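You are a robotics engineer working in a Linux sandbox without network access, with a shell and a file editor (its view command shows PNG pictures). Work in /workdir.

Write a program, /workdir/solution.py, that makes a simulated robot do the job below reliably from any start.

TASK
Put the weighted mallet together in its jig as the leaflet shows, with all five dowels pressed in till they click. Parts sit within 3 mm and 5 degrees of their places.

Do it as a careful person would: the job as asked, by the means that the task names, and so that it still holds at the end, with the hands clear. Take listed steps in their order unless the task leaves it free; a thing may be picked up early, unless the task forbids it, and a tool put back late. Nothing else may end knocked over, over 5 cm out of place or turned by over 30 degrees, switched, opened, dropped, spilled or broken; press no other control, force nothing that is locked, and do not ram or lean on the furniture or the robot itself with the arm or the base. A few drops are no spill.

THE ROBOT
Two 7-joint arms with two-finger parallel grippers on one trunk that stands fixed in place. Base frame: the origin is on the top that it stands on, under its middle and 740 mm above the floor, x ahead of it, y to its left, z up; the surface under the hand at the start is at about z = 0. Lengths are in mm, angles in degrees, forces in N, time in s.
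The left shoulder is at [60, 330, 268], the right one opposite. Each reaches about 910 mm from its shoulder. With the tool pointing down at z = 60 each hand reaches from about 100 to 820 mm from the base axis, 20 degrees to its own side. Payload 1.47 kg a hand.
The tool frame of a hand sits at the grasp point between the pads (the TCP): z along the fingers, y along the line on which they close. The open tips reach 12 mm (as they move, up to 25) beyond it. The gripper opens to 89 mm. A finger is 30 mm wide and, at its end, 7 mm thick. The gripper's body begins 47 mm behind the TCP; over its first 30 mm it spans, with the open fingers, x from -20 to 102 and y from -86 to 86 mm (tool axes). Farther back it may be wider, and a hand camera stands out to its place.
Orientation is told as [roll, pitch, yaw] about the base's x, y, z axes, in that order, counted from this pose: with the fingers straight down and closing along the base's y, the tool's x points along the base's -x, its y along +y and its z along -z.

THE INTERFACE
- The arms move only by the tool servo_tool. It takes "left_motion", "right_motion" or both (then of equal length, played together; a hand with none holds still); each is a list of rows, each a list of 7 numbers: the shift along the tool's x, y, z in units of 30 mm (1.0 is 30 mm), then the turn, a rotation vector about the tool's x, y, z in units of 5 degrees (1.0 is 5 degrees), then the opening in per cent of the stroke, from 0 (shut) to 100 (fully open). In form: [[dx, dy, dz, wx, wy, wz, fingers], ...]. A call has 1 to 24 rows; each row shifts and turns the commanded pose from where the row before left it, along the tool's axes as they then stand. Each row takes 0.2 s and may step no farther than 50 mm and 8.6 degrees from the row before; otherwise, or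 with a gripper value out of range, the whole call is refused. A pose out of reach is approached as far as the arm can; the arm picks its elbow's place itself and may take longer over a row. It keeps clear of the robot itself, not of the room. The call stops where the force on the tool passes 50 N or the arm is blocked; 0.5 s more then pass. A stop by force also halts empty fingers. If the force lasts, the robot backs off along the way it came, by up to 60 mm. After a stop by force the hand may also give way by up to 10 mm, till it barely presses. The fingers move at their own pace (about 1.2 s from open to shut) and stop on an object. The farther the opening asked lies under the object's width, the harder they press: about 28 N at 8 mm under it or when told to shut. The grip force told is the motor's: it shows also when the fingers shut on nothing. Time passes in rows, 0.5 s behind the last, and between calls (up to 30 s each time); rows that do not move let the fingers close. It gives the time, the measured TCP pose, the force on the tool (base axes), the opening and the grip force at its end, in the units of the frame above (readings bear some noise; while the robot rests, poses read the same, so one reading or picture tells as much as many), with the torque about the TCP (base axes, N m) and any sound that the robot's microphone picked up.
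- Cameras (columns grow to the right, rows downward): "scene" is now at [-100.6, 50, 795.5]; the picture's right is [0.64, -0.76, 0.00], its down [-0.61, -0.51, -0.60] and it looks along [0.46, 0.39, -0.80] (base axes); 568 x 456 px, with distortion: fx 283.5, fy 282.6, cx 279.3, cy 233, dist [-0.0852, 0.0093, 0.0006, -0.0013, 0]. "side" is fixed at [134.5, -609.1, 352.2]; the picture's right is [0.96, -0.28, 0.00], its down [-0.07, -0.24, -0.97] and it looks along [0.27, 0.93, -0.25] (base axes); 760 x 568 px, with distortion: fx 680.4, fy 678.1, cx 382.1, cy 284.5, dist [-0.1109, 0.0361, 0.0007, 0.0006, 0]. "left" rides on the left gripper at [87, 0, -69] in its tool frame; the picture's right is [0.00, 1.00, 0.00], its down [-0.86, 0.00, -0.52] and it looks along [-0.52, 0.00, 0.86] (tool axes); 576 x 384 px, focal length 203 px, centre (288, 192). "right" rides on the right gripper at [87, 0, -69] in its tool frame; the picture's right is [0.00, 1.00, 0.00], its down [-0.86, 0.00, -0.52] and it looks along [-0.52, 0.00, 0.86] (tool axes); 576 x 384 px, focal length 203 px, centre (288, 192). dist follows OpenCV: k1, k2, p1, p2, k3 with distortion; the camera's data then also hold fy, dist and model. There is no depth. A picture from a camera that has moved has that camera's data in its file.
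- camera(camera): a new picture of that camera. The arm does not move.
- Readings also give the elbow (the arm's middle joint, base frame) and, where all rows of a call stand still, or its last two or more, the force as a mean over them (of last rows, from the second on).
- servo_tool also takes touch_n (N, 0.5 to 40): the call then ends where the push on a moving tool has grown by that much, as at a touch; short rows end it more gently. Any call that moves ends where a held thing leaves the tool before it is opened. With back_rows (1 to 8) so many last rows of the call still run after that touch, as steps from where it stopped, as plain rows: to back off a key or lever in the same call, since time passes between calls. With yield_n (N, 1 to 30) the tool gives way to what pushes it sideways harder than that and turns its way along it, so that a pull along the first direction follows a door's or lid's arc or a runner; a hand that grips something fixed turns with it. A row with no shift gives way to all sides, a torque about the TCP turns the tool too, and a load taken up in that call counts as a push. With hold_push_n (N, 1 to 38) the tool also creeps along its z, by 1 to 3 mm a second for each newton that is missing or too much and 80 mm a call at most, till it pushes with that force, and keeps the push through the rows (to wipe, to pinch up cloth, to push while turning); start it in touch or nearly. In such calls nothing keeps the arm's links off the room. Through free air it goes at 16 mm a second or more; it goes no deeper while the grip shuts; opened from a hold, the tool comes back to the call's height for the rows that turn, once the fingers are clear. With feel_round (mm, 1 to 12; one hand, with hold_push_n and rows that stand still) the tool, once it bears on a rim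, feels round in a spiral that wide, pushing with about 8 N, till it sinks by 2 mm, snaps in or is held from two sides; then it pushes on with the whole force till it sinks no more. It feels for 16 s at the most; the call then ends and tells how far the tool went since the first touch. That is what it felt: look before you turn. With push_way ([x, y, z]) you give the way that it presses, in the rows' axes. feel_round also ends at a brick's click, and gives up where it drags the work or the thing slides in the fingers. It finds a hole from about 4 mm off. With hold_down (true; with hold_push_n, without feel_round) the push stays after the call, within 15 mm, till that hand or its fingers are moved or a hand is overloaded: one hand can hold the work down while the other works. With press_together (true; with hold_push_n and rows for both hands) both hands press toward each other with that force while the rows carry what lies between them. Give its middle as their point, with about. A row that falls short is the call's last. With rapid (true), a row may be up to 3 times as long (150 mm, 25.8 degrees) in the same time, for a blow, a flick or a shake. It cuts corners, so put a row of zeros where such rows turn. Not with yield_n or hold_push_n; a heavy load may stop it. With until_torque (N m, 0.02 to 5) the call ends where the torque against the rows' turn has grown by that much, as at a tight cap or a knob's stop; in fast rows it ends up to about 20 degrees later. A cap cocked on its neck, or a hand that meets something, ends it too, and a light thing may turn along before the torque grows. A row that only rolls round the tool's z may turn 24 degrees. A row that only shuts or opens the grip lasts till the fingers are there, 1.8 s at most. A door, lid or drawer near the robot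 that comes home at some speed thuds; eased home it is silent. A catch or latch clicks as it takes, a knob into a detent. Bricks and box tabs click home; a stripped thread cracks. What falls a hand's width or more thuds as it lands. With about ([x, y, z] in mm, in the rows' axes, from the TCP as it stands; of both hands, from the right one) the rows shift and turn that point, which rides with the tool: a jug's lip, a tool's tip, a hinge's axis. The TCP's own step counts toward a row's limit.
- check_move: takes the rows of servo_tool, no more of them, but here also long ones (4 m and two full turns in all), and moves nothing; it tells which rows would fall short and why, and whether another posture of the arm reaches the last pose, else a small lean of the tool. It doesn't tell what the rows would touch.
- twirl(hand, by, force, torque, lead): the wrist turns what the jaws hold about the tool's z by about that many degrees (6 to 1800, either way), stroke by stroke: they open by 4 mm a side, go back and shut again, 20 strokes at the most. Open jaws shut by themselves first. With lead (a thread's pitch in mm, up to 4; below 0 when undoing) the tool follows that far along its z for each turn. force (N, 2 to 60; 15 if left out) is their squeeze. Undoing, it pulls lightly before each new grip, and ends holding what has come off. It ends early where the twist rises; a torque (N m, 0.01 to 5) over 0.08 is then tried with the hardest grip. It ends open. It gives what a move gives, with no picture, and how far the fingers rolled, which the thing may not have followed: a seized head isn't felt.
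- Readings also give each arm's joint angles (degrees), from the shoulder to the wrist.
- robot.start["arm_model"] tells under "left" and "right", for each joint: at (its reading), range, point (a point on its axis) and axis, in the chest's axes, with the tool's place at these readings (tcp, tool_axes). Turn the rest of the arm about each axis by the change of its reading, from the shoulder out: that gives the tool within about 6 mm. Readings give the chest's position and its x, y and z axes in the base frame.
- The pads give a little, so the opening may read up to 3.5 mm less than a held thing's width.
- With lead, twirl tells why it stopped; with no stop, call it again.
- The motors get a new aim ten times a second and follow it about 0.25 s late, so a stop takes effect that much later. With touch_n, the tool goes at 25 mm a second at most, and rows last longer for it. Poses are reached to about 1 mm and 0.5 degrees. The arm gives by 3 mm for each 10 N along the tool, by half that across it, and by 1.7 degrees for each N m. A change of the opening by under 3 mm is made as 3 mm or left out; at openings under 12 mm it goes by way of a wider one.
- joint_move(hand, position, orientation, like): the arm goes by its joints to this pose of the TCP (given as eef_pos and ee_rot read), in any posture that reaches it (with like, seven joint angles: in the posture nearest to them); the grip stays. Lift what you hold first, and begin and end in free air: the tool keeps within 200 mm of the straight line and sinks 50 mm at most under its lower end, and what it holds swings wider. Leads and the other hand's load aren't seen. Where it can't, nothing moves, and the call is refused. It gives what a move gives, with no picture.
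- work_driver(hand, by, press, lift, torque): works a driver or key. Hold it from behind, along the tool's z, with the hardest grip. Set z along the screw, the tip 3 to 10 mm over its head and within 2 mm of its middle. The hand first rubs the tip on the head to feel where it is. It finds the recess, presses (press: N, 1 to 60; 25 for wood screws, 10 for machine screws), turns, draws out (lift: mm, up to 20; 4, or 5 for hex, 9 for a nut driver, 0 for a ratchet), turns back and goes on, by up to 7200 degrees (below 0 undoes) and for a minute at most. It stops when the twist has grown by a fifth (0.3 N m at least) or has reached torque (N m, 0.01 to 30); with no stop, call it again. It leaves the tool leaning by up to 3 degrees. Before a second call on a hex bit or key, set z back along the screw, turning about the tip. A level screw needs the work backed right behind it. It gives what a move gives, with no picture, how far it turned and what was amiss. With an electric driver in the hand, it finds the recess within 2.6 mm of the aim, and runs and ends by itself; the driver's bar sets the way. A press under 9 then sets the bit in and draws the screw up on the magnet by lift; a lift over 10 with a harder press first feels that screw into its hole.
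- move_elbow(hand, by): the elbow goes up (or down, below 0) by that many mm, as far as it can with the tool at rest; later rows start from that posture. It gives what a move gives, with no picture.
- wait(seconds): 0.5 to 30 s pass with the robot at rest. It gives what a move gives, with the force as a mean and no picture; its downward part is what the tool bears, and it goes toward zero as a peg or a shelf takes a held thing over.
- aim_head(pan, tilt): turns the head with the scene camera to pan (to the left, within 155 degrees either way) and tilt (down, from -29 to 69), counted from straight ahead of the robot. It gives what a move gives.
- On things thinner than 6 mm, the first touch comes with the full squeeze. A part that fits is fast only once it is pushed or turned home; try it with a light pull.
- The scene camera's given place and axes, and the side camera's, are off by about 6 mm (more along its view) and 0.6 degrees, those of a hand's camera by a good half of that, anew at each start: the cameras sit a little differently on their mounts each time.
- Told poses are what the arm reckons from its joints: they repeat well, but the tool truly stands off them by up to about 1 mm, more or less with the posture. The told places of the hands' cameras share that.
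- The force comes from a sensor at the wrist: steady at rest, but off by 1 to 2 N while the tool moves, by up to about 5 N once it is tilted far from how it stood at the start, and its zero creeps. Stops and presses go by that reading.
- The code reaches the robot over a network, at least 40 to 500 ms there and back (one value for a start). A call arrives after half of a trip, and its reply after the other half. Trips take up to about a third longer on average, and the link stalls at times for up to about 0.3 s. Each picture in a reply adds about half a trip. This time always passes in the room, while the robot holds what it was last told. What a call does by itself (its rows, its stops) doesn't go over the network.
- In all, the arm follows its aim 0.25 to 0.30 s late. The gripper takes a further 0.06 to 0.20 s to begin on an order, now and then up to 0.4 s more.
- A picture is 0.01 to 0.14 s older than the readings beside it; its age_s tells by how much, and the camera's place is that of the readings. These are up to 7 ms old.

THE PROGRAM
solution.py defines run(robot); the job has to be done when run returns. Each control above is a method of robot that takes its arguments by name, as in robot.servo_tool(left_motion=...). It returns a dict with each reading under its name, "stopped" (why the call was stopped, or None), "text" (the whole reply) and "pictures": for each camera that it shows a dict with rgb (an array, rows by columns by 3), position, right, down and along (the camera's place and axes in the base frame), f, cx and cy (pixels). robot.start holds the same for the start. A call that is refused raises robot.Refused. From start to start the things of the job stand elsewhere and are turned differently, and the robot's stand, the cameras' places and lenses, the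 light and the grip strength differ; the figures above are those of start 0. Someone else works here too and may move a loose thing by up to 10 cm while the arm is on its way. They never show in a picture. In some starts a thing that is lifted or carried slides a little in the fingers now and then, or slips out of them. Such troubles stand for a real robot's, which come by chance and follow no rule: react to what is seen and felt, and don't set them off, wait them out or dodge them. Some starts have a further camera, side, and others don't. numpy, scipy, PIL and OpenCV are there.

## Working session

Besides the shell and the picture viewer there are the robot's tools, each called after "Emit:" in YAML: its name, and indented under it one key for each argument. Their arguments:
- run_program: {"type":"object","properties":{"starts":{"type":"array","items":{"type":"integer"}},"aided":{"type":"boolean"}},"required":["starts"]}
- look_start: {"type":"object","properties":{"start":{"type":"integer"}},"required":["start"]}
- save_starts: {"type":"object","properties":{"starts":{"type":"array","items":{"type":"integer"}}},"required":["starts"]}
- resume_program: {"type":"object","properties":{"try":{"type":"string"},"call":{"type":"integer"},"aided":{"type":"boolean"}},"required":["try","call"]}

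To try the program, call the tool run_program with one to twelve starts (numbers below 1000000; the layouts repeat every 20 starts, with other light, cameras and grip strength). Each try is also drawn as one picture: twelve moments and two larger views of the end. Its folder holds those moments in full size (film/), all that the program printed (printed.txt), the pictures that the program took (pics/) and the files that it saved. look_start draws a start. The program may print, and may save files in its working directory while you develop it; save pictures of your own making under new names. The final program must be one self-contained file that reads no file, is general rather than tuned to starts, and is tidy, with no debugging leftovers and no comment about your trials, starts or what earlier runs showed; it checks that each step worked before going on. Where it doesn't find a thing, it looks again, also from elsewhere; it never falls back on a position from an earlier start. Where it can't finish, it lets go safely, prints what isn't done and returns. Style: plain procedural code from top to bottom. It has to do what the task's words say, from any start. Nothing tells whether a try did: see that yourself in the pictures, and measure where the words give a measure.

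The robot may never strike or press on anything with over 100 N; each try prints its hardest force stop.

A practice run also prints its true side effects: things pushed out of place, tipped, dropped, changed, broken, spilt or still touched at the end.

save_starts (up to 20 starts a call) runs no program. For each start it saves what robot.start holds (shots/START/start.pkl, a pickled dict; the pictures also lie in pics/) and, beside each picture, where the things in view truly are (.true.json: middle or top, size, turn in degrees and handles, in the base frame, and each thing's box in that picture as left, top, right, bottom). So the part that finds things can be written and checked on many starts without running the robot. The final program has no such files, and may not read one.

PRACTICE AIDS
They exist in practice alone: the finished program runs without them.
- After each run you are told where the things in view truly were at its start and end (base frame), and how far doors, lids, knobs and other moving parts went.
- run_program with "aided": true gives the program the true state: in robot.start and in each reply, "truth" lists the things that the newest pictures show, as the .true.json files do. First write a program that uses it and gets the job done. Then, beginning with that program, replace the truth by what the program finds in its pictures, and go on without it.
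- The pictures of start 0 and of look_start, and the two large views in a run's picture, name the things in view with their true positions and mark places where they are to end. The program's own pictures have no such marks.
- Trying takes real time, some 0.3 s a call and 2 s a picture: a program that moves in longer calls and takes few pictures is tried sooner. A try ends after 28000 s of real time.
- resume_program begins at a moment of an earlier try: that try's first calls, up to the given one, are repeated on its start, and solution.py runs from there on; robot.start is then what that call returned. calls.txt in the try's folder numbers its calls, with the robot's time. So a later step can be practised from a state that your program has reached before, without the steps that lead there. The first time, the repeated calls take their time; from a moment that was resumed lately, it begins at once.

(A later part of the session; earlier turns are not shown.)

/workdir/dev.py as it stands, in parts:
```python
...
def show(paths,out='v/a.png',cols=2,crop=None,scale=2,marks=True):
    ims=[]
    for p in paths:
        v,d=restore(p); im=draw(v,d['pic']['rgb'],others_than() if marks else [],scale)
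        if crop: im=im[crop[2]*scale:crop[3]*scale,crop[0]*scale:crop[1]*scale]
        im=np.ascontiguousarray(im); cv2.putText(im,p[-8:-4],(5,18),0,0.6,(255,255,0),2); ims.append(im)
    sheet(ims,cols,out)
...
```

Emit:
run_program:
  starts: [1000,1021,1042,1063,1084,1105,1126,1147,1168,1189]

```text
start 1000: the program ran to its end; ended at 885 s after 498 calls; force stops 0; side effects: none; picture: runs/034_start1000/film.png
truly, at the start (base frame, mm): marked cheek middle [168.0, 526.0, 9.0], turned 22.0 degrees; mallet handle middle [319.0, 396.0, 11.0], turned -91.0 degrees; red cheek middle [543.0, 465.0, 9.0], turned -174.0 degrees; core block middle [228.0, 48.0, 11.0], turned -129.0 degrees; brass weight middle [168.0, 139.0, 11.0], turned -4.0 degrees; core block middle [334.0, -29.0, 11.0], turned 80.0 degrees; brass weight middle [517.0, 70.0, 11.0], turned 36.0 degrees; dowel middle [308.0, 112.0, 31.0], turned -90.0 degrees; dowel middle [344.0, 68.0, 31.0], turned -90.0 degrees; dowel middle [380.0, 112.0, 31.0], turned -90.0 degrees; dowel middle [416.0, 68.0, 31.0], turned -90.0 degrees; dowel middle [452.0, 112.0, 31.0], turned -90.0 degrees; vice screw middle [376.0, -151.0, 18.0], turned -89.0 degrees; leaflet middle [669.0, 187.0, 133.0], turned -92.0 degrees; vice screw middle [376.0, -221.0, 18.0], turned -91.0 degrees
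truly, at the end (base frame, mm): marked cheek middle [465.0, 249.0, 17.0], turned 90.0 degrees; mallet handle middle [371.0, 249.0, 37.0], turned -90.0 degrees; red cheek middle [465.0, 249.0, 57.0], turned -89.0 degrees; core block middle [465.0, 290.0, 37.0], turned -90.0 degrees; brass weight middle [466.0, 290.0, 37.0], turned -7.0 degrees; core block middle [466.0, 208.0, 37.0], turned 90.0 degrees; brass weight middle [466.0, 209.0, 37.0], turned 32.0 degrees; dowel middle [445.0, 290.0, 39.0], turned -81.0 degrees; dowel middle [446.0, 208.0, 39.0], turned -89.0 degrees; dowel middle [465.0, 249.0, 39.0], turned -85.0 degrees; dowel middle [485.0, 290.0, 39.0], turned -85.0 degrees; dowel middle [485.0, 208.0, 39.0], turned -86.0 degrees; leaflet middle [669.0, 187.0, 133.0], turned -92.0 degrees; vice screw middle [376.0, -286.0, 18.0], turned -88.0 degrees; vice screw middle [376.0, -221.0, 18.0], turned -91.0 degrees; padauk socket knob middle [365.0, -632.0, 17.0], turned -68.0 degrees
Trying again, as the block slipped out of the fingers.
The mallet is put together.
END [885s] real 509 looks 74

start 1021: the program ran to its end; ended at 665 s after 472 calls; force stops 0; side effects: none; picture: runs/034_start1021/film.png
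truly, at the start (base frame, mm): marked cheek middle [256.0, 422.0, 9.0], turned -132.0 degrees; mallet handle middle [349.0, 281.0, 11.0], turned -91.0 degrees; red cheek middle [411.0, 411.0, 9.0], turned -54.0 degrees; core block middle [209.0, -153.0, 11.0], turned -171.0 degrees; brass weight middle [369.0, -91.0, 11.0], turned 90.0 degrees; core block middle [233.0, 0.0, 11.0], turned 3.0 degrees; brass weight middle [366.0, -155.0, 11.0], turned 89.0 degrees; dowel middle [308.0, 12.0, 31.0], turned -90.0 degrees; dowel middle [344.0, -32.0, 31.0], turned -90.0 degrees; dowel middle [380.0, 12.0, 31.0], turned -90.0 degrees; dowel middle [416.0, -32.0, 31.0], turned -90.0 degrees; dowel middle [452.0, 12.0, 31.0], turned -90.0 degrees; vice screw middle [376.0, -251.0, 18.0], turned -89.0 degrees; vice screw middle [376.0, -321.0, 18.0], turned -91.0 degrees; leaflet middle [669.0, 73.0, 133.0], turned -87.0 degrees; vice screw middle [376.0, -386.0, 18.0], turned -88.0 degrees
truly, at the end (base frame, mm): marked cheek middle [466.0, 150.0, 17.0], turned -90.0 degrees; mallet handle middle [372.0, 150.0, 37.0], turned -90.0 degrees; red cheek middle [465.0, 150.0, 57.0], turned 90.0 degrees; core block middle [465.0, 192.0, 37.0], turned -90.0 degrees; brass weight middle [466.0, 109.0, 37.0], turned 106.0 degrees; core block middle [466.0, 110.0, 37.0], turned 90.0 degrees; brass weight middle [464.0, 192.0, 37.0], turned 87.0 degrees; dowel middle [446.0, 191.0, 39.0], turned -89.0 degrees; dowel middle [446.0, 109.0, 39.0], turned -90.0 degrees; dowel middle [466.0, 150.0, 38.0], turned -82.0 degrees; dowel middle [485.0, 192.0, 39.0], turned -79.0 degrees; dowel middle [485.0, 110.0, 40.0], turned -81.0 degrees; leaflet middle [669.0, 73.0, 133.0],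 turned -87.0 degrees; vice screw middle [376.0, -386.0, 18.0], turned -88.0 degrees; vice screw middle [376.0, -321.0, 18.0], turned -91.0 degrees; vice screw middle [376.0, -251.0, 18.0], turned -89.0 degrees
The mallet is put together.
END [665s] real 428 looks 69

start 1042: the program ran to its end; ended at 752 s after 503 calls; force stops 0; side effects: none; picture: runs/034_start1042/film.png
truly, at the start (base frame, mm): marked cheek middle [121.0, 613.0, 9.0], turned -130.0 degrees; mallet handle middle [261.0, 489.0, 11.0], turned -85.0 degrees; red cheek middle [396.0, 596.0, 9.0], turned 153.0 degrees; core block middle [264.0, 105.0, 11.0], turned -23.0 degrees; brass weight middle [223.0, 196.0, 11.0], turned 105.0 degrees; core block middle [458.0, 67.0, 11.0], turned 140.0 degrees; brass weight middle [501.0, 252.0, 11.0], turned 93.0 degrees; dowel middle [308.0, 212.0, 31.0], turned -90.0 degrees; dowel middle [344.0, 168.0, 31.0], turned -90.0 degrees; dowel middle [380.0, 212.0, 31.0], turned -90.0 degrees; dowel middle [416.0, 168.0, 31.0], turned -90.0 degrees; dowel middle [452.0, 212.0, 31.0], turned -90.0 degrees; vice screw middle [376.0, -51.0, 18.0], turned -89.0 degrees; vice screw middle [376.0, -121.0, 18.0], turned -91.0 degrees; vice screw middle [376.0, -186.0, 18.0], turned -88.0 degrees; leaflet middle [663.0, 420.0, 133.0], turned -94.0 degrees
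truly, at the end (base frame, mm): marked cheek middle [465.0, 350.0, 17.0], turned -90.0 degrees; mallet handle middle [371.0, 350.0, 37.0], turned -90.0 degrees; red cheek middle [465.0, 350.0, 57.0], turned -90.0 degrees; core block middle [466.0, 391.0, 37.0], turned 91.0 degrees; brass weight middle [466.0, 391.0, 37.0], turned 97.0 degrees; core block middle [465.0, 309.0, 37.0], turned -90.0 degrees; brass weight middle [465.0, 309.0, 37.0], turned -174.0 degrees; dowel middle [446.0, 391.0, 39.0], turned -88.0 degrees; dowel middle [446.0, 309.0, 39.0], turned -88.0 degrees; dowel middle [465.0, 350.0, 39.0], turned -88.0 degrees; dowel middle [485.0, 391.0, 39.0], turned -84.0 degrees; dowel middle [485.0, 309.0, 39.0], turned -88.0 degrees; leaflet middle [663.0, 420.0, 133.0], turned -94.0 degrees; padauk socket knob middle [365.0, -532.0, 17.0], turned -68.0 degrees; vice screw middle [376.0, -186.0, 18.0], turned -88.0 degrees; walnut socket knob middle [365.0, -668.0, 17.0], turned -79.0 degrees
Trying again, as the red cheek slipped out of the fingers.
The mallet is put together.
END [752s] real 509 looks 72

start 1063: the program ran to its end; ended at 723 s after 484 calls; force stops 0; side effects: none; picture: runs/034_start1063/film.png
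truly, at the start (base frame, mm): marked cheek middle [136.0, 576.0, 9.0], turned 6.0 degrees; mallet handle middle [375.0, 549.0, 11.0], turned -93.0 degrees; red cheek middle [321.0, 681.0, 9.0], turned -101.0 degrees; core block middle [278.0, 67.0, 11.0], turned -166.0 degrees; brass weight middle [169.0, 204.0, 11.0], turned 49.0 degrees; core block middle [464.0, 273.0, 11.0], turned 68.0 degrees; brass weight middle [443.0, 99.0, 11.0], turned -22.0 degrees; dowel middle [258.0, 262.0, 31.0], turned -90.0 degrees; dowel middle [294.0, 218.0, 31.0], turned -90.0 degrees; dowel middle [330.0, 262.0, 31.0], turned -90.0 degrees; dowel middle [366.0, 218.0, 31.0], turned -90.0 degrees; dowel middle [402.0, 262.0, 31.0], turned -90.0 degrees; vice screw middle [326.0, -1.0, 18.0], turned -89.0 degrees; vice screw middle [326.0, -71.0, 18.0], turned -91.0 degrees; leaflet middle [620.0, 422.0, 133.0], turned -90.0 degrees; vice screw middle [326.0, -136.0, 18.0], turned -88.0 degrees
truly, at the end (base frame, mm): marked cheek middle [415.0, 400.0, 17.0], turned 90.0 degrees; mallet handle middle [321.0, 401.0, 37.0], turned -90.0 degrees; red cheek middle [416.0, 401.0, 57.0], turned -90.0 degrees; core block middle [416.0, 441.0, 37.0], turned -90.0 degrees; brass weight middle [416.0, 442.0, 37.0], turned 54.0 degrees; core block middle [416.0, 359.0, 37.0], turned -90.0 degrees; brass weight middle [415.0, 359.0, 37.0], turned -22.0 degrees; dowel middle [396.0, 442.0, 38.0], turned -84.0 degrees; dowel middle [396.0, 359.0, 39.0], turned -84.0 degrees; dowel middle [415.0, 401.0, 39.0], turned -87.0 degrees; dowel middle [435.0, 442.0, 39.0], turned -83.0 degrees; dowel middle [435.0, 360.0, 38.0], turned -81.0 degrees; leaflet middle [620.0, 422.0, 133.0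], turned -90.0 degrees; padauk socket knob middle [315.0, -482.0, 17.0], turned -68.0 degrees; walnut socket knob middle [315.0, -618.0, 17.0], turned -79.0 degrees; leaflet middle [624.0, -310.0, 133.0], turned -90.0 degrees
Trying again, as the fingers did not get down to the marked cheek.
The mallet is put together.
END [723s] real 455 looks 68

start 1084: the program ran to its end; ended at 750 s after 489 calls; force stops 0; side effects: none; picture: runs/034_start1084/film.png
truly, at the start (base frame, mm): marked cheek middle [287.0, 393.0, 9.0], turned -144.0 degrees; mallet handle middle [347.0, 280.0, 11.0], turned -86.0 degrees; red cheek middle [443.0, 397.0, 9.0], turned -131.0 degrees; core block middle [246.0, -87.0, 11.0], turned 91.0 degrees; brass weight middle [80.0, -61.0, 11.0], turned 179.0 degrees; core block middle [520.0, -142.0, 11.0], turned -114.0 degrees; brass weight middle [165.0, -65.0, 11.0], turned 107.0 degrees; dowel middle [308.0, 12.0, 31.0], turned -90.0 degrees; dowel middle [344.0, -32.0, 31.0], turned -90.0 degrees; dowel middle [380.0, 12.0, 31.0], turned -90.0 degrees; dowel middle [416.0, -32.0, 31.0], turned -90.0 degrees; dowel middle [452.0, 12.0, 31.0], turned -90.0 degrees; leaflet middle [656.0, 132.0, 133.0], turned -92.0 degrees; vice screw middle [376.0, -251.0, 18.0], turned -89.0 degrees; vice screw middle [376.0, -321.0, 18.0], turned -91.0 degrees
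truly, at the end (base frame, mm): marked cheek middle [464.0, 151.0, 17.0], turned -90.0 degrees; mallet handle middle [370.0, 150.0, 37.0], turned -90.0 degrees; red cheek middle [464.0, 150.0, 57.0], turned -90.0 degrees; core block middle [465.0, 191.0, 37.0], turned -90.0 degrees; brass weight middle [464.0, 192.0, 37.0], turned 178.0 degrees; core block middle [465.0, 110.0, 37.0], turned -90.0 degrees; brass weight middle [465.0, 109.0, 37.0], turned 77.0 degrees; dowel middle [445.0, 192.0, 39.0], turned -86.0 degrees; dowel middle [445.0, 110.0, 39.0], turned -90.0 degrees; dowel middle [464.0, 151.0, 39.0], turned -90.0 degrees; dowel middle [484.0, 192.0, 39.0], turned -81.0 degrees; dowel middle [484.0, 110.0, 38.0], turned -85.0 degrees; leaflet middle [656.0, 132.0, 133.0], turned -92.0 degrees; vice screw middle [376.0, -386.0, 18.0], turned -88.0 degrees; vice screw middle [376.0, -321.0, 18.0], turned -91.0 degrees; vice screw middle [376.0, -251.0, 18.0], turned -89.0 degrees
Trying again, as the fingers did not close on the weight.
Trying again, as the weight is not where it was.
The mallet is put together.
END [750s] real 506 looks 68

start 1105: the program ran to its end; ended at 921 s after 542 calls; force stops 0; side effects: none; picture: runs/034_start1105/film.png
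truly, at the start (base frame, mm): marked cheek middle [213.0, 362.0, 9.0], turned -54.0 degrees; mallet handle middle [329.0, 242.0, 11.0], turned -93.0 degrees; red cheek middle [449.0, 376.0, 9.0], turned -90.0 degrees; core block middle [98.0, -188.0, 11.0], turned 160.0 degrees; brass weight middle [461.0, -37.0, 11.0], turned 1.0 degrees; core block middle [538.0, -184.0, 11.0], turned -159.0 degrees; brass weight middle [437.0, -109.0, 11.0], turned -121.0 degrees; dowel middle [258.0, -38.0, 31.0], turned -90.0 degrees; dowel middle [294.0, -82.0, 31.0], turned -90.0 degrees; dowel middle [330.0, -38.0, 31.0], turned -90.0 degrees; dowel middle [366.0, -82.0, 31.0], turned -90.0 degrees; dowel middle [402.0, -38.0, 31.0], turned -90.0 degrees; leaflet middle [601.0, 84.0, 133.0], turned -93.0 degrees; vice screw middle [326.0, -301.0, 18.0], turned -89.0 degrees; vice screw middle [326.0, -371.0, 18.0], turned -91.0 degrees; vice screw middle [326.0, -436.0, 18.0], turned -88.0 degrees
truly, at the end (base frame, mm): marked cheek middle [414.0, 100.0, 17.0], turned 90.0 degrees; mallet handle middle [320.0, 100.0, 37.0], turned -90.0 degrees; red cheek middle [414.0, 100.0, 57.0], turned 89.0 degrees; core block middle [414.0, 142.0, 37.0], turned -90.0 degrees; brass weight middle [414.0, 59.0, 37.0], turned -43.0 degrees; core block middle [414.0, 59.0, 37.0], turned -91.0 degrees; brass weight middle [415.0, 141.0, 37.0], turned -100.0 degrees; dowel middle [395.0, 141.0, 39.0], turned -89.0 degrees; dowel middle [394.0, 59.0, 39.0], turned -90.0 degrees; dowel middle [414.0, 100.0, 39.0], turned -82.0 degrees; dowel middle [434.0, 141.0, 39.0], turned -80.0 degrees; dowel middle [433.0, 59.0, 39.0], turned -90.0 degrees; leaflet middle [601.0, 84.0, 133.0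], turned -93.0 degrees; vice screw middle [326.0, -436.0, 18.0], turned -88.0 degrees; vice screw middle [326.0, -371.0, 18.0], turned -91.0 degrees; vice screw middle [326.0, -301.0, 18.0], turned -89.0 degrees
Trying again, as the fingers did not get down to the marked cheek.
Trying again, as the marked cheek slipped out of the fingers.
Trying again, as the fingers did not get down to the block.
The mallet is put together.
END [921s] real 627 looks 72

start 1126: the program ran to its end; ended at 1624 s after 800 calls; force stops 0; side effects: none; picture: runs/034_start1126/film.png
truly, at the start (base frame, mm): marked cheek middle [193.0, 530.0, 9.0], turned 15.0 degrees; mallet handle middle [182.0, 254.0, 11.0], turned 0.0 degrees; red cheek middle [368.0, 561.0, 9.0], turned 12.0 degrees; core block middle [324.0, 72.0, 11.0], turned 101.0 degrees; brass weight middle [247.0, 67.0, 11.0], turned -114.0 degrees; core block middle [437.0, 51.0, 11.0], turned -131.0 degrees; brass weight middle [238.0, 247.0, 11.0], turned 61.0 degrees; dowel middle [308.0, 212.0, 31.0], turned -90.0 degrees; dowel middle [344.0, 168.0, 31.0], turned -90.0 degrees; dowel middle [380.0, 212.0, 31.0], turned -90.0 degrees; dowel middle [416.0, 168.0, 31.0], turned -90.0 degrees; dowel middle [452.0, 212.0, 31.0], turned -90.0 degrees; vice screw middle [376.0, -51.0, 18.0], turned -89.0 degrees; vice screw middle [376.0, -121.0, 18.0], turned -91.0 degrees; vice screw middle [376.0, -186.0, 18.0], turned -88.0 degrees; leaflet middle [639.0, 285.0, 133.0], turned -93.0 degrees
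truly, at the end (base frame, mm): marked cheek middle [464.0, 349.0, 17.0], turned 90.0 degrees; mallet handle middle [370.0, 349.0, 37.0], turned -90.0 degrees; red cheek middle [464.0, 350.0, 57.0], turned 90.0 degrees; core block middle [465.0, 391.0, 37.0], turned -90.0 degrees; brass weight middle [464.0, 308.0, 37.0], turned -115.0 degrees; core block middle [464.0, 308.0, 37.0], turned -90.0 degrees; brass weight middle [465.0, 390.0, 37.0], turned 143.0 degrees; dowel middle [445.0, 391.0, 39.0], turned -89.0 degrees; dowel middle [445.0, 308.0, 39.0], turned -80.0 degrees; dowel middle [465.0, 350.0, 39.0], turned -123.0 degrees; dowel middle [484.0, 391.0, 38.0], turned -90.0 degrees; dowel middle [484.0, 308.0, 39.0], turned -84.0 degrees; leaflet middle [639.0, 285.0, 133.0], turned -93.0 degrees; padauk socket knob middle [365.0, -532.0, 17.0], turned -68.0 degrees; vice screw middle [376.0, -186.0, 18.0], turned -88.0 degrees; walnut socket knob middle [365.0, -668.0, 17.0], turned -79.0 degrees
Trying again, as the dowel does not go into its place.
Trying again, as the dowel is not to be seen in its place.
Trying again, as the dowel does not keep its place.
Trying again, as the dowel does not keep its place.
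Trying again, as the dowel does not keep its place.
Trying again, as the dowel does not keep its place.
Trying again, as the dowel does not keep its place.
The mallet is put together.
END [1624s] real 1202 looks 135

start 1147: the program ran to its end; ended at 860 s after 482 calls; force stops 0; side effects: none; picture: runs/034_start1147/film.png
truly, at the start (base frame, mm): marked cheek middle [137.0, 528.0, 9.0], turned -58.0 degrees; mallet handle middle [411.0, 512.0, 11.0], turned -98.0 degrees; red cheek middle [400.0, 635.0, 9.0], turned -125.0 degrees; core block middle [181.0, 236.0, 11.0], turned 92.0 degrees; brass weight middle [501.0, 210.0, 11.0], turned -10.0 degrees; core block middle [292.0, 100.0, 11.0], turned 126.0 degrees; brass weight middle [182.0, 36.0, 11.0], turned -40.0 degrees; dowel middle [308.0, 212.0, 31.0], turned -90.0 degrees; dowel middle [344.0, 168.0, 31.0], turned -90.0 degrees; dowel middle [380.0, 212.0, 31.0], turned -90.0 degrees; dowel middle [416.0, 168.0, 31.0], turned -90.0 degrees; dowel middle [452.0, 212.0, 31.0], turned -90.0 degrees; vice screw middle [376.0, -51.0, 18.0], turned -89.0 degrees; vice screw middle [376.0, -121.0, 18.0], turned -91.0 degrees; vice screw middle [376.0, -186.0, 18.0], turned -88.0 degrees; leaflet middle [672.0, 414.0, 133.0], turned -88.0 degrees
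truly, at the end (base frame, mm): marked cheek middle [466.0, 351.0, 17.0], turned 90.0 degrees; mallet handle middle [372.0, 350.0, 37.0], turned -90.0 degrees; red cheek middle [466.0, 351.0, 57.0], turned -90.0 degrees; core block middle [465.0, 391.0, 37.0], turned -90.0 degrees; brass weight middle [466.0, 310.0, 37.0], turned -12.0 degrees; core block middle [466.0, 310.0, 37.0], turned -90.0 degrees; brass weight middle [466.0, 391.0, 37.0], turned -35.0 degrees; dowel middle [446.0, 392.0, 39.0], turned -87.0 degrees; dowel middle [446.0, 310.0, 39.0], turned -88.0 degrees; dowel middle [466.0, 351.0, 39.0], turned -87.0 degrees; dowel middle [485.0, 392.0, 39.0], turned -89.0 degrees; dowel middle [485.0, 310.0, 38.0], turned -87.0 degrees; leaflet middle [672.0, 414.0, 133.0], turned -88.0 degrees; padauk socket knob middle [365.0, -532.0, 17.0], turned -68.0 degrees; vice screw middle [376.0, -186.0, 18.0], turned -88.0 degrees; walnut socket knob middle [365.0, -668.0, 17.0], turned -79.0 degrees
The mallet is put together.
END [860s] real 503 looks 66

start 1168: the program ran to its end; ended at 859 s after 526 calls; force stops 0; side effects: none; picture: runs/034_start1168/film.png
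truly, at the start (base frame, mm): marked cheek middle [162.0, 474.0, 9.0], turned 44.0 degrees; mallet handle middle [391.0, 413.0, 11.0], turned -94.0 degrees; red cheek middle [435.0, 518.0, 9.0], turned 26.0 degrees; core block middle [162.0, 73.0, 11.0], turned 90.0 degrees; brass weight middle [327.0, -30.0, 11.0], turned -71.0 degrees; core block middle [572.0, 50.0, 11.0], turned 132.0 degrees; brass weight middle [500.0, 106.0, 11.0], turned 62.0 degrees; dowel middle [308.0, 112.0, 31.0], turned -90.0 degrees; dowel middle [344.0, 68.0, 31.0], turned -90.0 degrees; dowel middle [380.0, 112.0, 31.0], turned -90.0 degrees; dowel middle [416.0, 68.0, 31.0], turned -90.0 degrees; dowel middle [452.0, 112.0, 31.0], turned -90.0 degrees; leaflet middle [655.0, 333.0, 133.0], turned -94.0 degrees; vice screw middle [376.0, -151.0, 18.0], turned -89.0 degrees; vice screw middle [376.0, -221.0, 18.0], turned -91.0 degrees
truly, at the end (base frame, mm): marked cheek middle [465.0, 249.0, 17.0], turned 90.0 degrees; mallet handle middle [371.0, 250.0, 37.0], turned -91.0 degrees; red cheek middle [466.0, 249.0, 57.0], turned 90.0 degrees; core block middle [466.0, 290.0, 37.0], turned 89.0 degrees; brass weight middle [466.0, 290.0, 37.0], turned -73.0 degrees; core block middle [466.0, 208.0, 37.0], turned 90.0 degrees; brass weight middle [466.0, 208.0, 37.0], turned 55.0 degrees; dowel middle [446.0, 290.0, 39.0], turned -88.0 degrees; dowel middle [446.0, 208.0, 39.0], turned -89.0 degrees; dowel middle [465.0, 249.0, 39.0], turned -85.0 degrees; dowel middle [485.0, 290.0, 39.0], turned -88.0 degrees; dowel middle [485.0, 208.0, 39.0], turned -87.0 degrees; leaflet middle [655.0, 333.0, 133.0], turned -94.0 degrees; vice screw middle [376.0, -286.0, 18.0], turned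 -88.0 degrees; vice screw middle [376.0, -221.0, 18.0], turned -91.0 degrees; padauk socket knob middle [365.0, -632.0, 17.0], turned -68.0 degrees
Trying again, as the handle slipped out of the fingers.
The mallet is put together.
END [859s] real 549 looks 77

start 1189: the program ran to its end; ended at 814 s after 475 calls; force stops 0; side effects: none; picture: runs/034_start1189/film.png
truly, at the start (base frame, mm): marked cheek middle [232.0, 488.0, 9.0], turned 155.0 degrees; mallet handle middle [349.0, 384.0, 11.0], turned -87.0 degrees; red cheek middle [491.0, 524.0, 9.0], turned -80.0 degrees; core block middle [318.0, -8.0, 11.0], turned 126.0 degrees; brass weight middle [217.0, -11.0, 11.0], turned -167.0 degrees; core block middle [583.0, -19.0, 11.0], turned -45.0 degrees; brass weight middle [539.0, 60.0, 11.0], turned 36.0 degrees; dowel middle [308.0, 112.0, 31.0], turned -90.0 degrees; dowel middle [344.0, 68.0, 31.0], turned -90.0 degrees; dowel middle [380.0, 112.0, 31.0], turned -90.0 degrees; dowel middle [416.0, 68.0, 31.0], turned -90.0 degrees; dowel middle [452.0, 112.0, 31.0], turned -90.0 degrees; vice screw middle [376.0, -151.0, 18.0], turned -89.0 degrees; vice screw middle [376.0, -221.0, 18.0], turned -91.0 degrees; leaflet middle [666.0, 340.0, 133.0], turned -94.0 degrees; vice screw middle [376.0, -286.0, 18.0], turned -88.0 degrees
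truly, at the end (base frame, mm): marked cheek middle [465.0, 250.0, 17.0], turned -90.0 degrees; mallet handle middle [370.0, 250.0, 37.0], turned -89.0 degrees; red cheek middle [466.0, 250.0, 57.0], turned 90.0 degrees; core block middle [466.0, 292.0, 37.0], turned -90.0 degrees; brass weight middle [465.0, 292.0, 37.0], turned -172.0 degrees; core block middle [465.0, 209.0, 37.0], turned 90.0 degrees; brass weight middle [466.0, 210.0, 37.0], turned 31.0 degrees; dowel middle [446.0, 292.0, 39.0], turned -89.0 degrees; dowel middle [446.0, 209.0, 39.0], turned -90.0 degrees; dowel middle [465.0, 250.0, 39.0], turned -90.0 degrees; dowel middle [485.0, 292.0, 39.0], turned -80.0 degrees; dowel middle [485.0, 209.0, 38.0], turned -84.0 degrees; leaflet middle [666.0, 340.0, 133.0], turned -94.0 degrees; vice screw middle [376.0, -286.0, 18.0], turned -88.0 degrees; vice screw middle [376.0, -221.0, 18.0], turned -91.0 degrees; padauk socket knob middle [365.0, -632.0, 17.0], turned -68.0 degrees
The mallet is put together.
END [814s] real 482 looks 66
```

```bash
cd /workdir && grep -v "jm " runs/034_start1126/log.txt | sed -n '/STEP (.dowel., 0, 0/,/STEP (.dowel., 19.5, 41/p' | awk '/look [0-9]+ /{n=$2; next} {print n": "$0}' | sed 's/stopped in row [0-9]* (left hand)://; s/the force on the tool changed by.*/touch/' | cut -c1-175 | head -90
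```

```text
: STEP ('dowel', 0, 0) [254s] real 199
27:   confirm True [0.61, 0.61, 0.0] dowel [380.6, 212.0, 31.0] yaw 0.2 tilt 0.0
27:   pick left final head 0 tilt 0 w 10+12 tcp [0.0, 0.0, 51.0]
28:   grip 0.72 d [-0.6, 0.2, 0.1] rot [-0.0, -1.1, 0.0] reg [-1.9, 0.9, -0.1] dowel [461.6, 350.9, 109.2] yaw 0.4 tilt 1.1
29:   grip 0.66 d [0.3, -0.1, -0.1] rot [0.1, 0.4, 0.0] reg [-1.0, 0.9, -0.5] dowel [466.0, 351.2, 59.9] yaw 0.4 tilt 0.5
30:   grip 0.65 d [0.0, 0.0, -0.0] rot [0.0, 0.0, 0.0] reg [-1.4, 0.8, -0.6] dowel [464.2, 350.6, 59.8] yaw 0.4 tilt 0.5
30:     servo [465.4, 349.8, 81.4] aim [465.8, 349.2, 67.8] F [0.2, -0.2, 0.5] gap 9.9   touch
30:   lowered False height 18.4 (release 5, entry 14)
31:   grip 0.63 d [0.0, 0.0, 0.0] rot [-0.0, 0.1, -0.0] reg [-0.8, 0.9, -1.0] dowel [464.4, 350.6, 62.0] yaw 0.4 tilt 0.1
31:     servo [466.1, 349.6, 81.5] aim [465.8, 349.0, 68.1] F [0.3, -0.1, 0.4] gap 9.9   touch
31:   lowered False height 18.5 (release 5, entry 14)
32:   grip 0.64 d [-0.0, -0.0, -0.0] rot [0.0, -0.0, -0.0] reg [-1.0, 1.1, -0.8] dowel [464.7, 350.2, 61.8] yaw 0.4 tilt 0.0
32:     servo [465.8, 349.4, 81.3] aim [465.6, 349.3, 67.8] F [0.0, 0.1, 0.5] gap 9.9   touch
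32:   lowered False height 18.3 (release 5, entry 14)
33:   grip 0.63 d [-0.1, -0.0, 0.0] rot [0.0, -0.1, 0.0] reg [-1.0, 0.9, -0.7] dowel [464.5, 350.2, 62.1] yaw 0.4 tilt 0.2
33:     servo [465.4, 350.3, 81.4] aim [465.4, 349.5, 68.3] F [0.1, -0.3, 0.6] gap 9.9   touch
33:   lowered False height 18.3 (release 5, entry 14)
33: Trying again, as the dowel does not go into its place.
33:     servo [355.7, 350.0, 68.0] aim [354.6, 350.2, 64.1] F [0.4, 0.0, 0.3] gap 9.9   touch
33:   seek dowel [354.5, 350.1, 43.0] yaw 0.2 tilt 0.0 [309s]
36:   anyhow 150 0.67 (3 views) dowel [354.7, 349.9, 43.0] yaw 0.0 tilt 0.0
36:   anyhow 150 0.18 (3 views) dowel [428.9, 191.0, 23.0] yaw 6.9 tilt 90.0
39:   anyhow 24 0.67 (3 views) dowel [354.7, 350.0, 43.0] yaw 0.0 tilt 0.0
39:   anyhow 24 0.27 (3 views) dowel [346.8, 371.4, 21.0] yaw 110.2 tilt 90.0
39:   seek found dowel [354.7, 350.0, 43.0] yaw 0.0 tilt 0.0
40:   confirm True [0.64, 0.64, 0.0] dowel [353.3, 350.4, 43.0] yaw 0.0 tilt 0.0
40:   pick left final head -60 tilt 0 w 10+12 tcp [0.0, 0.0, 59.0]
41:   grip 0.70 d [-0.0, -0.0, 1.7] rot [0.1, -0.3, 0.0] reg [-2.0, 1.1, 0.1] dowel [462.2, 351.8, 107.7] yaw 60.4 tilt 0.2
42:   grip 0.64 d [0.3, 0.1, -0.2] rot [-0.0, 0.5, 0.0] reg [-1.0, 1.2, -0.4] dowel [465.7, 350.2, 59.6] yaw 60.4 tilt 0.3
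43:   grip 0.62 d [-0.0, -0.0, 0.0] rot [0.0, -0.1, -0.0] reg [-1.1, 1.3, -0.5] dowel [464.9, 351.3, 59.6] yaw 60.4 tilt 0.3
44:   grip 0.64 d [0.1, 0.0, 0.0] rot [-0.0, 0.1, 0.0] reg [-1.1, 1.2, -0.4] dowel [464.0, 350.4, 59.5] yaw 60.5 tilt 0.4
44:     servo [466.0, 348.8, 89.4] aim [465.6, 348.9, 77.8] F [0.3, -0.1, 0.4] gap 9.9   touch
44:   lowered False height 13.1 (release 5, entry 14)
45:   grip 0.50 d [-1.6, -0.1, -2.5] rot [-0.0, -5.9, -0.0] reg [0.4, 1.9, -1.4] dowel [461.6, 347.9, 59.9] yaw 60.5 tilt 6.0
46:   grip 0.62 d [1.8, 0.0, 0.7] rot [-0.0, 6.6, 0.0] reg [0.2, 1.7, -0.6] dowel [466.6, 350.6, 60.3] yaw 60.5 tilt 6.6
47:   grip 0.45 d [-1.8, 0.0, -0.7] rot [-0.0, -6.6, -0.0] reg [0.6, 1.7, -1.1] dowel [462.4, 350.5, 60.7] yaw 60.5 tilt 6.5
48:   grip 0.58 d [0.2, -0.1, -0.1] rot [0.0, 0.2, -0.0] reg [0.2, 1.7, -0.7] dowel [464.2, 349.9, 60.5] yaw 60.4 tilt 0.1
48:     servo [462.7, 349.1, 85.4] aim [466.0, 350.7, 79.2] F [0.4, -0.6, -0.1] gap 9.9   touch
48:   lowered False height 12.3 (release 5, entry 14)
49:   grip 0.40 d [-2.3, 0.0, 0.4] rot [-0.0, -8.9, -0.0] reg [-0.9, 0.8, -0.4] dowel [458.8, 346.3, 57.7] yaw 60.6 tilt 8.8
50:   grip 0.53 d [-0.0, -0.0, -0.3] rot [0.0, -0.1, -0.0] reg [1.7, 1.5, -1.1] dowel [467.2, 351.8, 59.8] yaw 60.7 tilt 0.4
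51:   grip 0.33 d [6.5, -0.1, 3.5] rot [0.0, 27.2, 0.0] reg [1.5, 1.3, -1.3] dowel [471.0, 350.3, 57.6] yaw 63.5 tilt 27.4
52:   grip 0.54 d [-7.0, 0.2, -3.3] rot [-0.1, -28.5, -0.0] reg [0.1, 1.7, 0.4] dowel [456.6, 350.4, 67.0] yaw 63.4 tilt 28.5
52:     servo [459.9, 349.1, 83.7] aim [463.5, 351.2, 78.9] F [-0.1, -0.1, -0.3] gap 9.9   touch
52:     servo [458.6, 354.4, 76.6] aim [463.5, 351.2, 83.7] F [0.4, -0.2, 0.7] gap 9.9  FEEL  it sank and bears again, or is held from
52:     servo [458.5, 354.4, 76.6] aim [458.6, 354.4, 75.0] F [0.3, -0.1, 0.0] gap 9.9   touch
52:   lowered True height 6.6 (release 5, entry 14)
52:   pushed to 11 N: tcp z 76.2 clicks 2
52:   pushed to 28 N: tcp z 84.5 clicks 2
52:   pressed 28: felt -5.9
53: Trying again, as the dowel is not to be seen in its place.
53:   seek dowel [464.3, 350.7, 51.4] yaw 0.4 tilt 0.0 [471s]
56:   anyhow 150 0.45 (3 views) dowel [480.9, 360.1, 31.0] yaw 174.5 tilt 90.0
56:   anyhow 150 0.35 (3 views) dowel [549.3, 222.4, 54.5] yaw -0.6 tilt 34.4
59:   anyhow 24 0.49 (3 views) dowel [481.0, 359.6, 31.0] yaw 174.8 tilt 90.0
59:   anyhow 24 0.18 (3 views) dowel [465.6, 360.9, 32.4] yaw 87.3 tilt 89.5
59:   seek found dowel [481.0, 359.6, 31.0] yaw 174.8 tilt 90.0
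60:   confirm True [0.53, 0.52] dowel [482.0, 358.7, 31.0] yaw 173.1 tilt 90.0
60:   planning took 32
61:   confirm True [0.69, 0.69] dowel [481.4, 359.5, 31.0] yaw 174.9 tilt 90.0
62:   confirm True [0.35, 0.34] dowel [480.6, 358.8, 31.0] yaw 174.2 tilt 90.0
62:   planning took 32
63:   confirm True [0.68, 0.68] dowel [481.5, 359.5, 31.0] yaw 174.9 tilt 90.0
64:   confirm True [0.51, 0.51] dowel [482.0, 359.6, 31.0] yaw 176.6 tilt 90.0
64: Trying again, as the dowel does not keep its place.
64:   planning took 29
65:   confirm True [0.67, 0.67] dowel [481.4, 359.7, 31.0] yaw 175.5 tilt 90.0
66:   confirm True [0.52, 0.5] dowel [482.0, 358.7, 31.0] yaw 173.4 tilt 90.0
66:   planning took 29
67:   confirm True [0.69, 0.68] dowel [481.4, 359.5, 31.0] yaw 174.9 tilt 90.0
68:   confirm True [0.52, 0.51] dowel [482.2, 358.6, 31.0] yaw 173.4 tilt 90.0
68:   planning took 28
69:   confirm True [0.65, 0.65] dowel [481.2, 359.5, 31.0] yaw 174.9 tilt 90.0
69: Trying again, as the dowel does not keep its place.
70:   confirm True [0.53, 0.46] dowel [482.2, 358.7, 31.0] yaw 173.2 tilt 90.0
70:   planning took 29
71:   confirm True [0.66, 0.65] dowel [481.3, 359.6, 31.0] yaw 174.9 tilt 90.0
72:   confirm True [0.52, 0.51] dowel [481.9, 359.6, 31.0] yaw 177.0 tilt 90.0
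72:   planning took 30
73:   confirm True [0.67, 0.67] dowel [481.5, 359.6, 31.0] yaw 175.4 tilt 90.0
74:   confirm True [0.52, 0.52] dowel [482.4, 359.7, 31.0] yaw 176.8 tilt 90.0
74: Trying again, as the dowel does not keep its place.
74:   planning took 28
75:   confirm True [0.65, 0.65] dowel [481.4, 359.6, 31.0] yaw 175.4 tilt 90.0
76:   confirm True [0.52, 0.51] dowel [482.2, 358.7, 31.0] yaw 173.3 tilt 90.0
76:   planning took 29
77:   confirm True [0.69, 0.69] dowel [481.4, 359.6, 31.0] yaw 174.9 tilt 90.0
78:   confirm True [0.52, 0.51] dowel [482.0, 359.5, 31.0] yaw 176.7 tilt 90.0
78:   planning took 27
79:   confirm True [0.66, 0.65] dowel [481.4, 359.6, 31.0] yaw 175.4 tilt 90.0
```

```bash
cd /workdir && grep -v "jm " runs/034_start1126/log.txt | sed -n '/STEP (.marked/,/look 31 /p' | grep -v "look " | sed 's/(left hand)://; s/the force on the tool changed by.*/touch/' | cut -c1-165 | tail -42; python - <<'EOF'
exec(open('/workdir/dev.py').read())
show([f'runs/034_start1126/v{n:03d}.pkl' for n in (28,30,44,53)],cols=4,crop=(218,358,70,270),scale=4,marks=False)
EOF
```

```text
  confirm True [0.6, 0.59, 0.0] dowel [308.5, 211.9, 31.0] yaw 0.2 tilt 0.0
  pick left final head 0 tilt 0 w 10+12 tcp [0.0, 0.0, 51.0]
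  grip 0.73 d [-0.7, 0.2, -0.2] rot [-0.1, -1.1, 0.0] reg [-0.1, 0.5, -0.0] dowel [443.3, 391.0, 109.7] yaw 0.2 tilt 1.1
  grip 0.66 d [0.4, -0.1, -0.1] rot [0.1, 0.6, 0.0] reg [-0.1, 0.5, -0.2] dowel [445.4, 391.3, 59.1] yaw 0.7 tilt 0.5
    servo [445.4, 391.2, 75.9] aim [444.9, 391.5, 67.5] F [0.1, -0.1, -0.2] gap 9.9  stopped in row 6  touch
    servo [445.4, 393.3, 66.5] aim [444.9, 391.5, 75.9] F [0.2, -1.0, 0.5] gap 9.9  FEEL stopped in row 3  it sank and bears again, or is held from
  lowered True height 3.9 (release 5, entry 14)
  pushed to 11 N: tcp z 66.4 clicks 0
    servo [445.3, 391.5, 93.2] aim [444.7, 391.4, 84.4] F [0.5, -0.3, 0.3] gap 0.0  stopped in row 9  touch
    servo [443.5, 391.7, 89.1] aim [441.0, 391.4, 84.2] F [0.8, -0.6, 9.7] gap 0.0 snap 
  pushed to 28 N: tcp z 89.3 clicks 1
  pressed 28: felt -1.1
  inspect -0.6 [0.7, 0.4, 0.38, 0.42, 0.4] off [0.1, 0.8, -0.6] dowel [444.7, 392.2, 38.4] yaw 0.4 tilt 0.2
STEP ('dowel', -19.5, -41) [162s] real 156
  confirm True [0.67, 0.67] dowel [344.9, 167.9, 31.0] yaw 0.2 tilt 0.0
  pick left final head 0 tilt 0 w 10+12 tcp [0.0, 0.0, 51.0]
  grip 0.72 d [-0.6, 0.2, 0.3] rot [-0.0, -1.1, 0.0] reg [0.2, 0.0, -0.8] dowel [444.3, 308.6, 107.7] yaw 0.3 tilt 1.2
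  grip 0.69 d [0.4, -0.1, -0.1] rot [0.1, 0.7, 0.0] reg [0.5, -0.2, -0.6] dowel [446.3, 309.5, 60.4] yaw 0.3 tilt 0.8
  grip 0.67 d [-0.0, 0.1, 0.0] rot [-0.0, 0.0, -0.0] reg [0.6, -0.4, -0.4] dowel [445.5, 310.1, 60.3] yaw 0.8 tilt 0.2
  grip 0.67 d [-0.0, -0.0, 0.0] rot [-0.0, -0.0, 0.0] reg [0.5, -0.1, -0.6] dowel [445.3, 309.0, 60.1] yaw 0.3 tilt 0.4
    servo [445.0, 310.1, 72.6] aim [444.6, 309.6, 67.8] F [0.3, -0.2, 0.0] gap 9.9  stopped in row 8  touch
  lowered False height 2.3 (release 5, entry 14)
  grip 0.34 d [0.0, -0.0, -2.7] rot [0.0, 0.5, 0.0] reg [-0.3, 1.5, -0.3] dowel [438.9, 311.1, 60.8] yaw -1.5 tilt 1.1
  grip 0.35 d [-0.0, -0.0, -0.0] rot [-0.0, -0.0, 0.0] reg [-1.8, 0.6, 0.3] dowel [443.3, 309.3, 60.5] yaw 0.3 tilt 0.4
  grip 0.34 d [0.0, -0.0, 0.0] rot [-0.0, 0.0, -0.0] reg [0.8, 0.8, -0.3] dowel [447.9, 308.9, 59.4] yaw 0.8 tilt 0.2
  grip 0.35 d [-0.0, -0.0, -0.0] rot [0.0, -0.0, -0.0] reg [-1.7, 0.4, 0.3] dowel [443.4, 309.5, 60.6] yaw 0.3 tilt 0.3
    servo [446.9, 309.1, 73.6] aim [450.4, 308.2, 70.3] F [0.4, 0.2, 0.1] gap 9.9  stopped in row 6  touch
    servo [448.6, 309.0, 65.0] aim [450.4, 308.2, 73.6] F [0.0, 0.0, 0.4] gap 9.9 snap FEEL stopped in row 3  it sank and bears again, or is held from
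  lowered True height 4.5 (release 5, entry 14)
  pushed to 11 N: tcp z 63.5 clicks 2
    servo [445.5, 309.5, 90.7] aim [445.2, 309.4, 84.4] F [-0.1, -0.2, 0.6] gap 0.0  stopped in row 10  touch
  pushed to 12 N: tcp z 90.4 clicks 2
  pressed 12: felt -0.0
  inspect 2.3 [0.68, 0.67, 0.39, 0.44, 0.36] off [-0.5, 0.2, 2.3] dowel [444.7, 309.5, 41.3] yaw 0.4 tilt 0.1
STEP ('dowel', 0, 0) [254s] real 199
  confirm True [0.61, 0.61, 0.0] dowel [380.6, 212.0, 31.0] yaw 0.2 tilt 0.0
  pick left final head 0 tilt 0 w 10+12 tcp [0.0, 0.0, 51.0]
  grip 0.72 d [-0.6, 0.2, 0.1] rot [-0.0, -1.1, 0.0] reg [-1.9, 0.9, -0.1] dowel [461.6, 350.9, 109.2] yaw 0.4 tilt 1.1
  grip 0.66 d [0.3, -0.1, -0.1] rot [0.1, 0.4, 0.0] reg [-1.0, 0.9, -0.5] dowel [466.0, 351.2, 59.9] yaw 0.4 tilt 0.5
  grip 0.65 d [0.0, 0.0, -0.0] rot [0.0, 0.0, 0.0] reg [-1.4, 0.8, -0.6] dowel [464.2, 350.6, 59.8] yaw 0.4 tilt 0.5
    servo [465.4, 349.8, 81.4] aim [465.8, 349.2, 67.8] F [0.2, -0.2, 0.5] gap 9.9  stopped in row 4  touch
  lowered False height 18.4 (release 5, entry 14)
```

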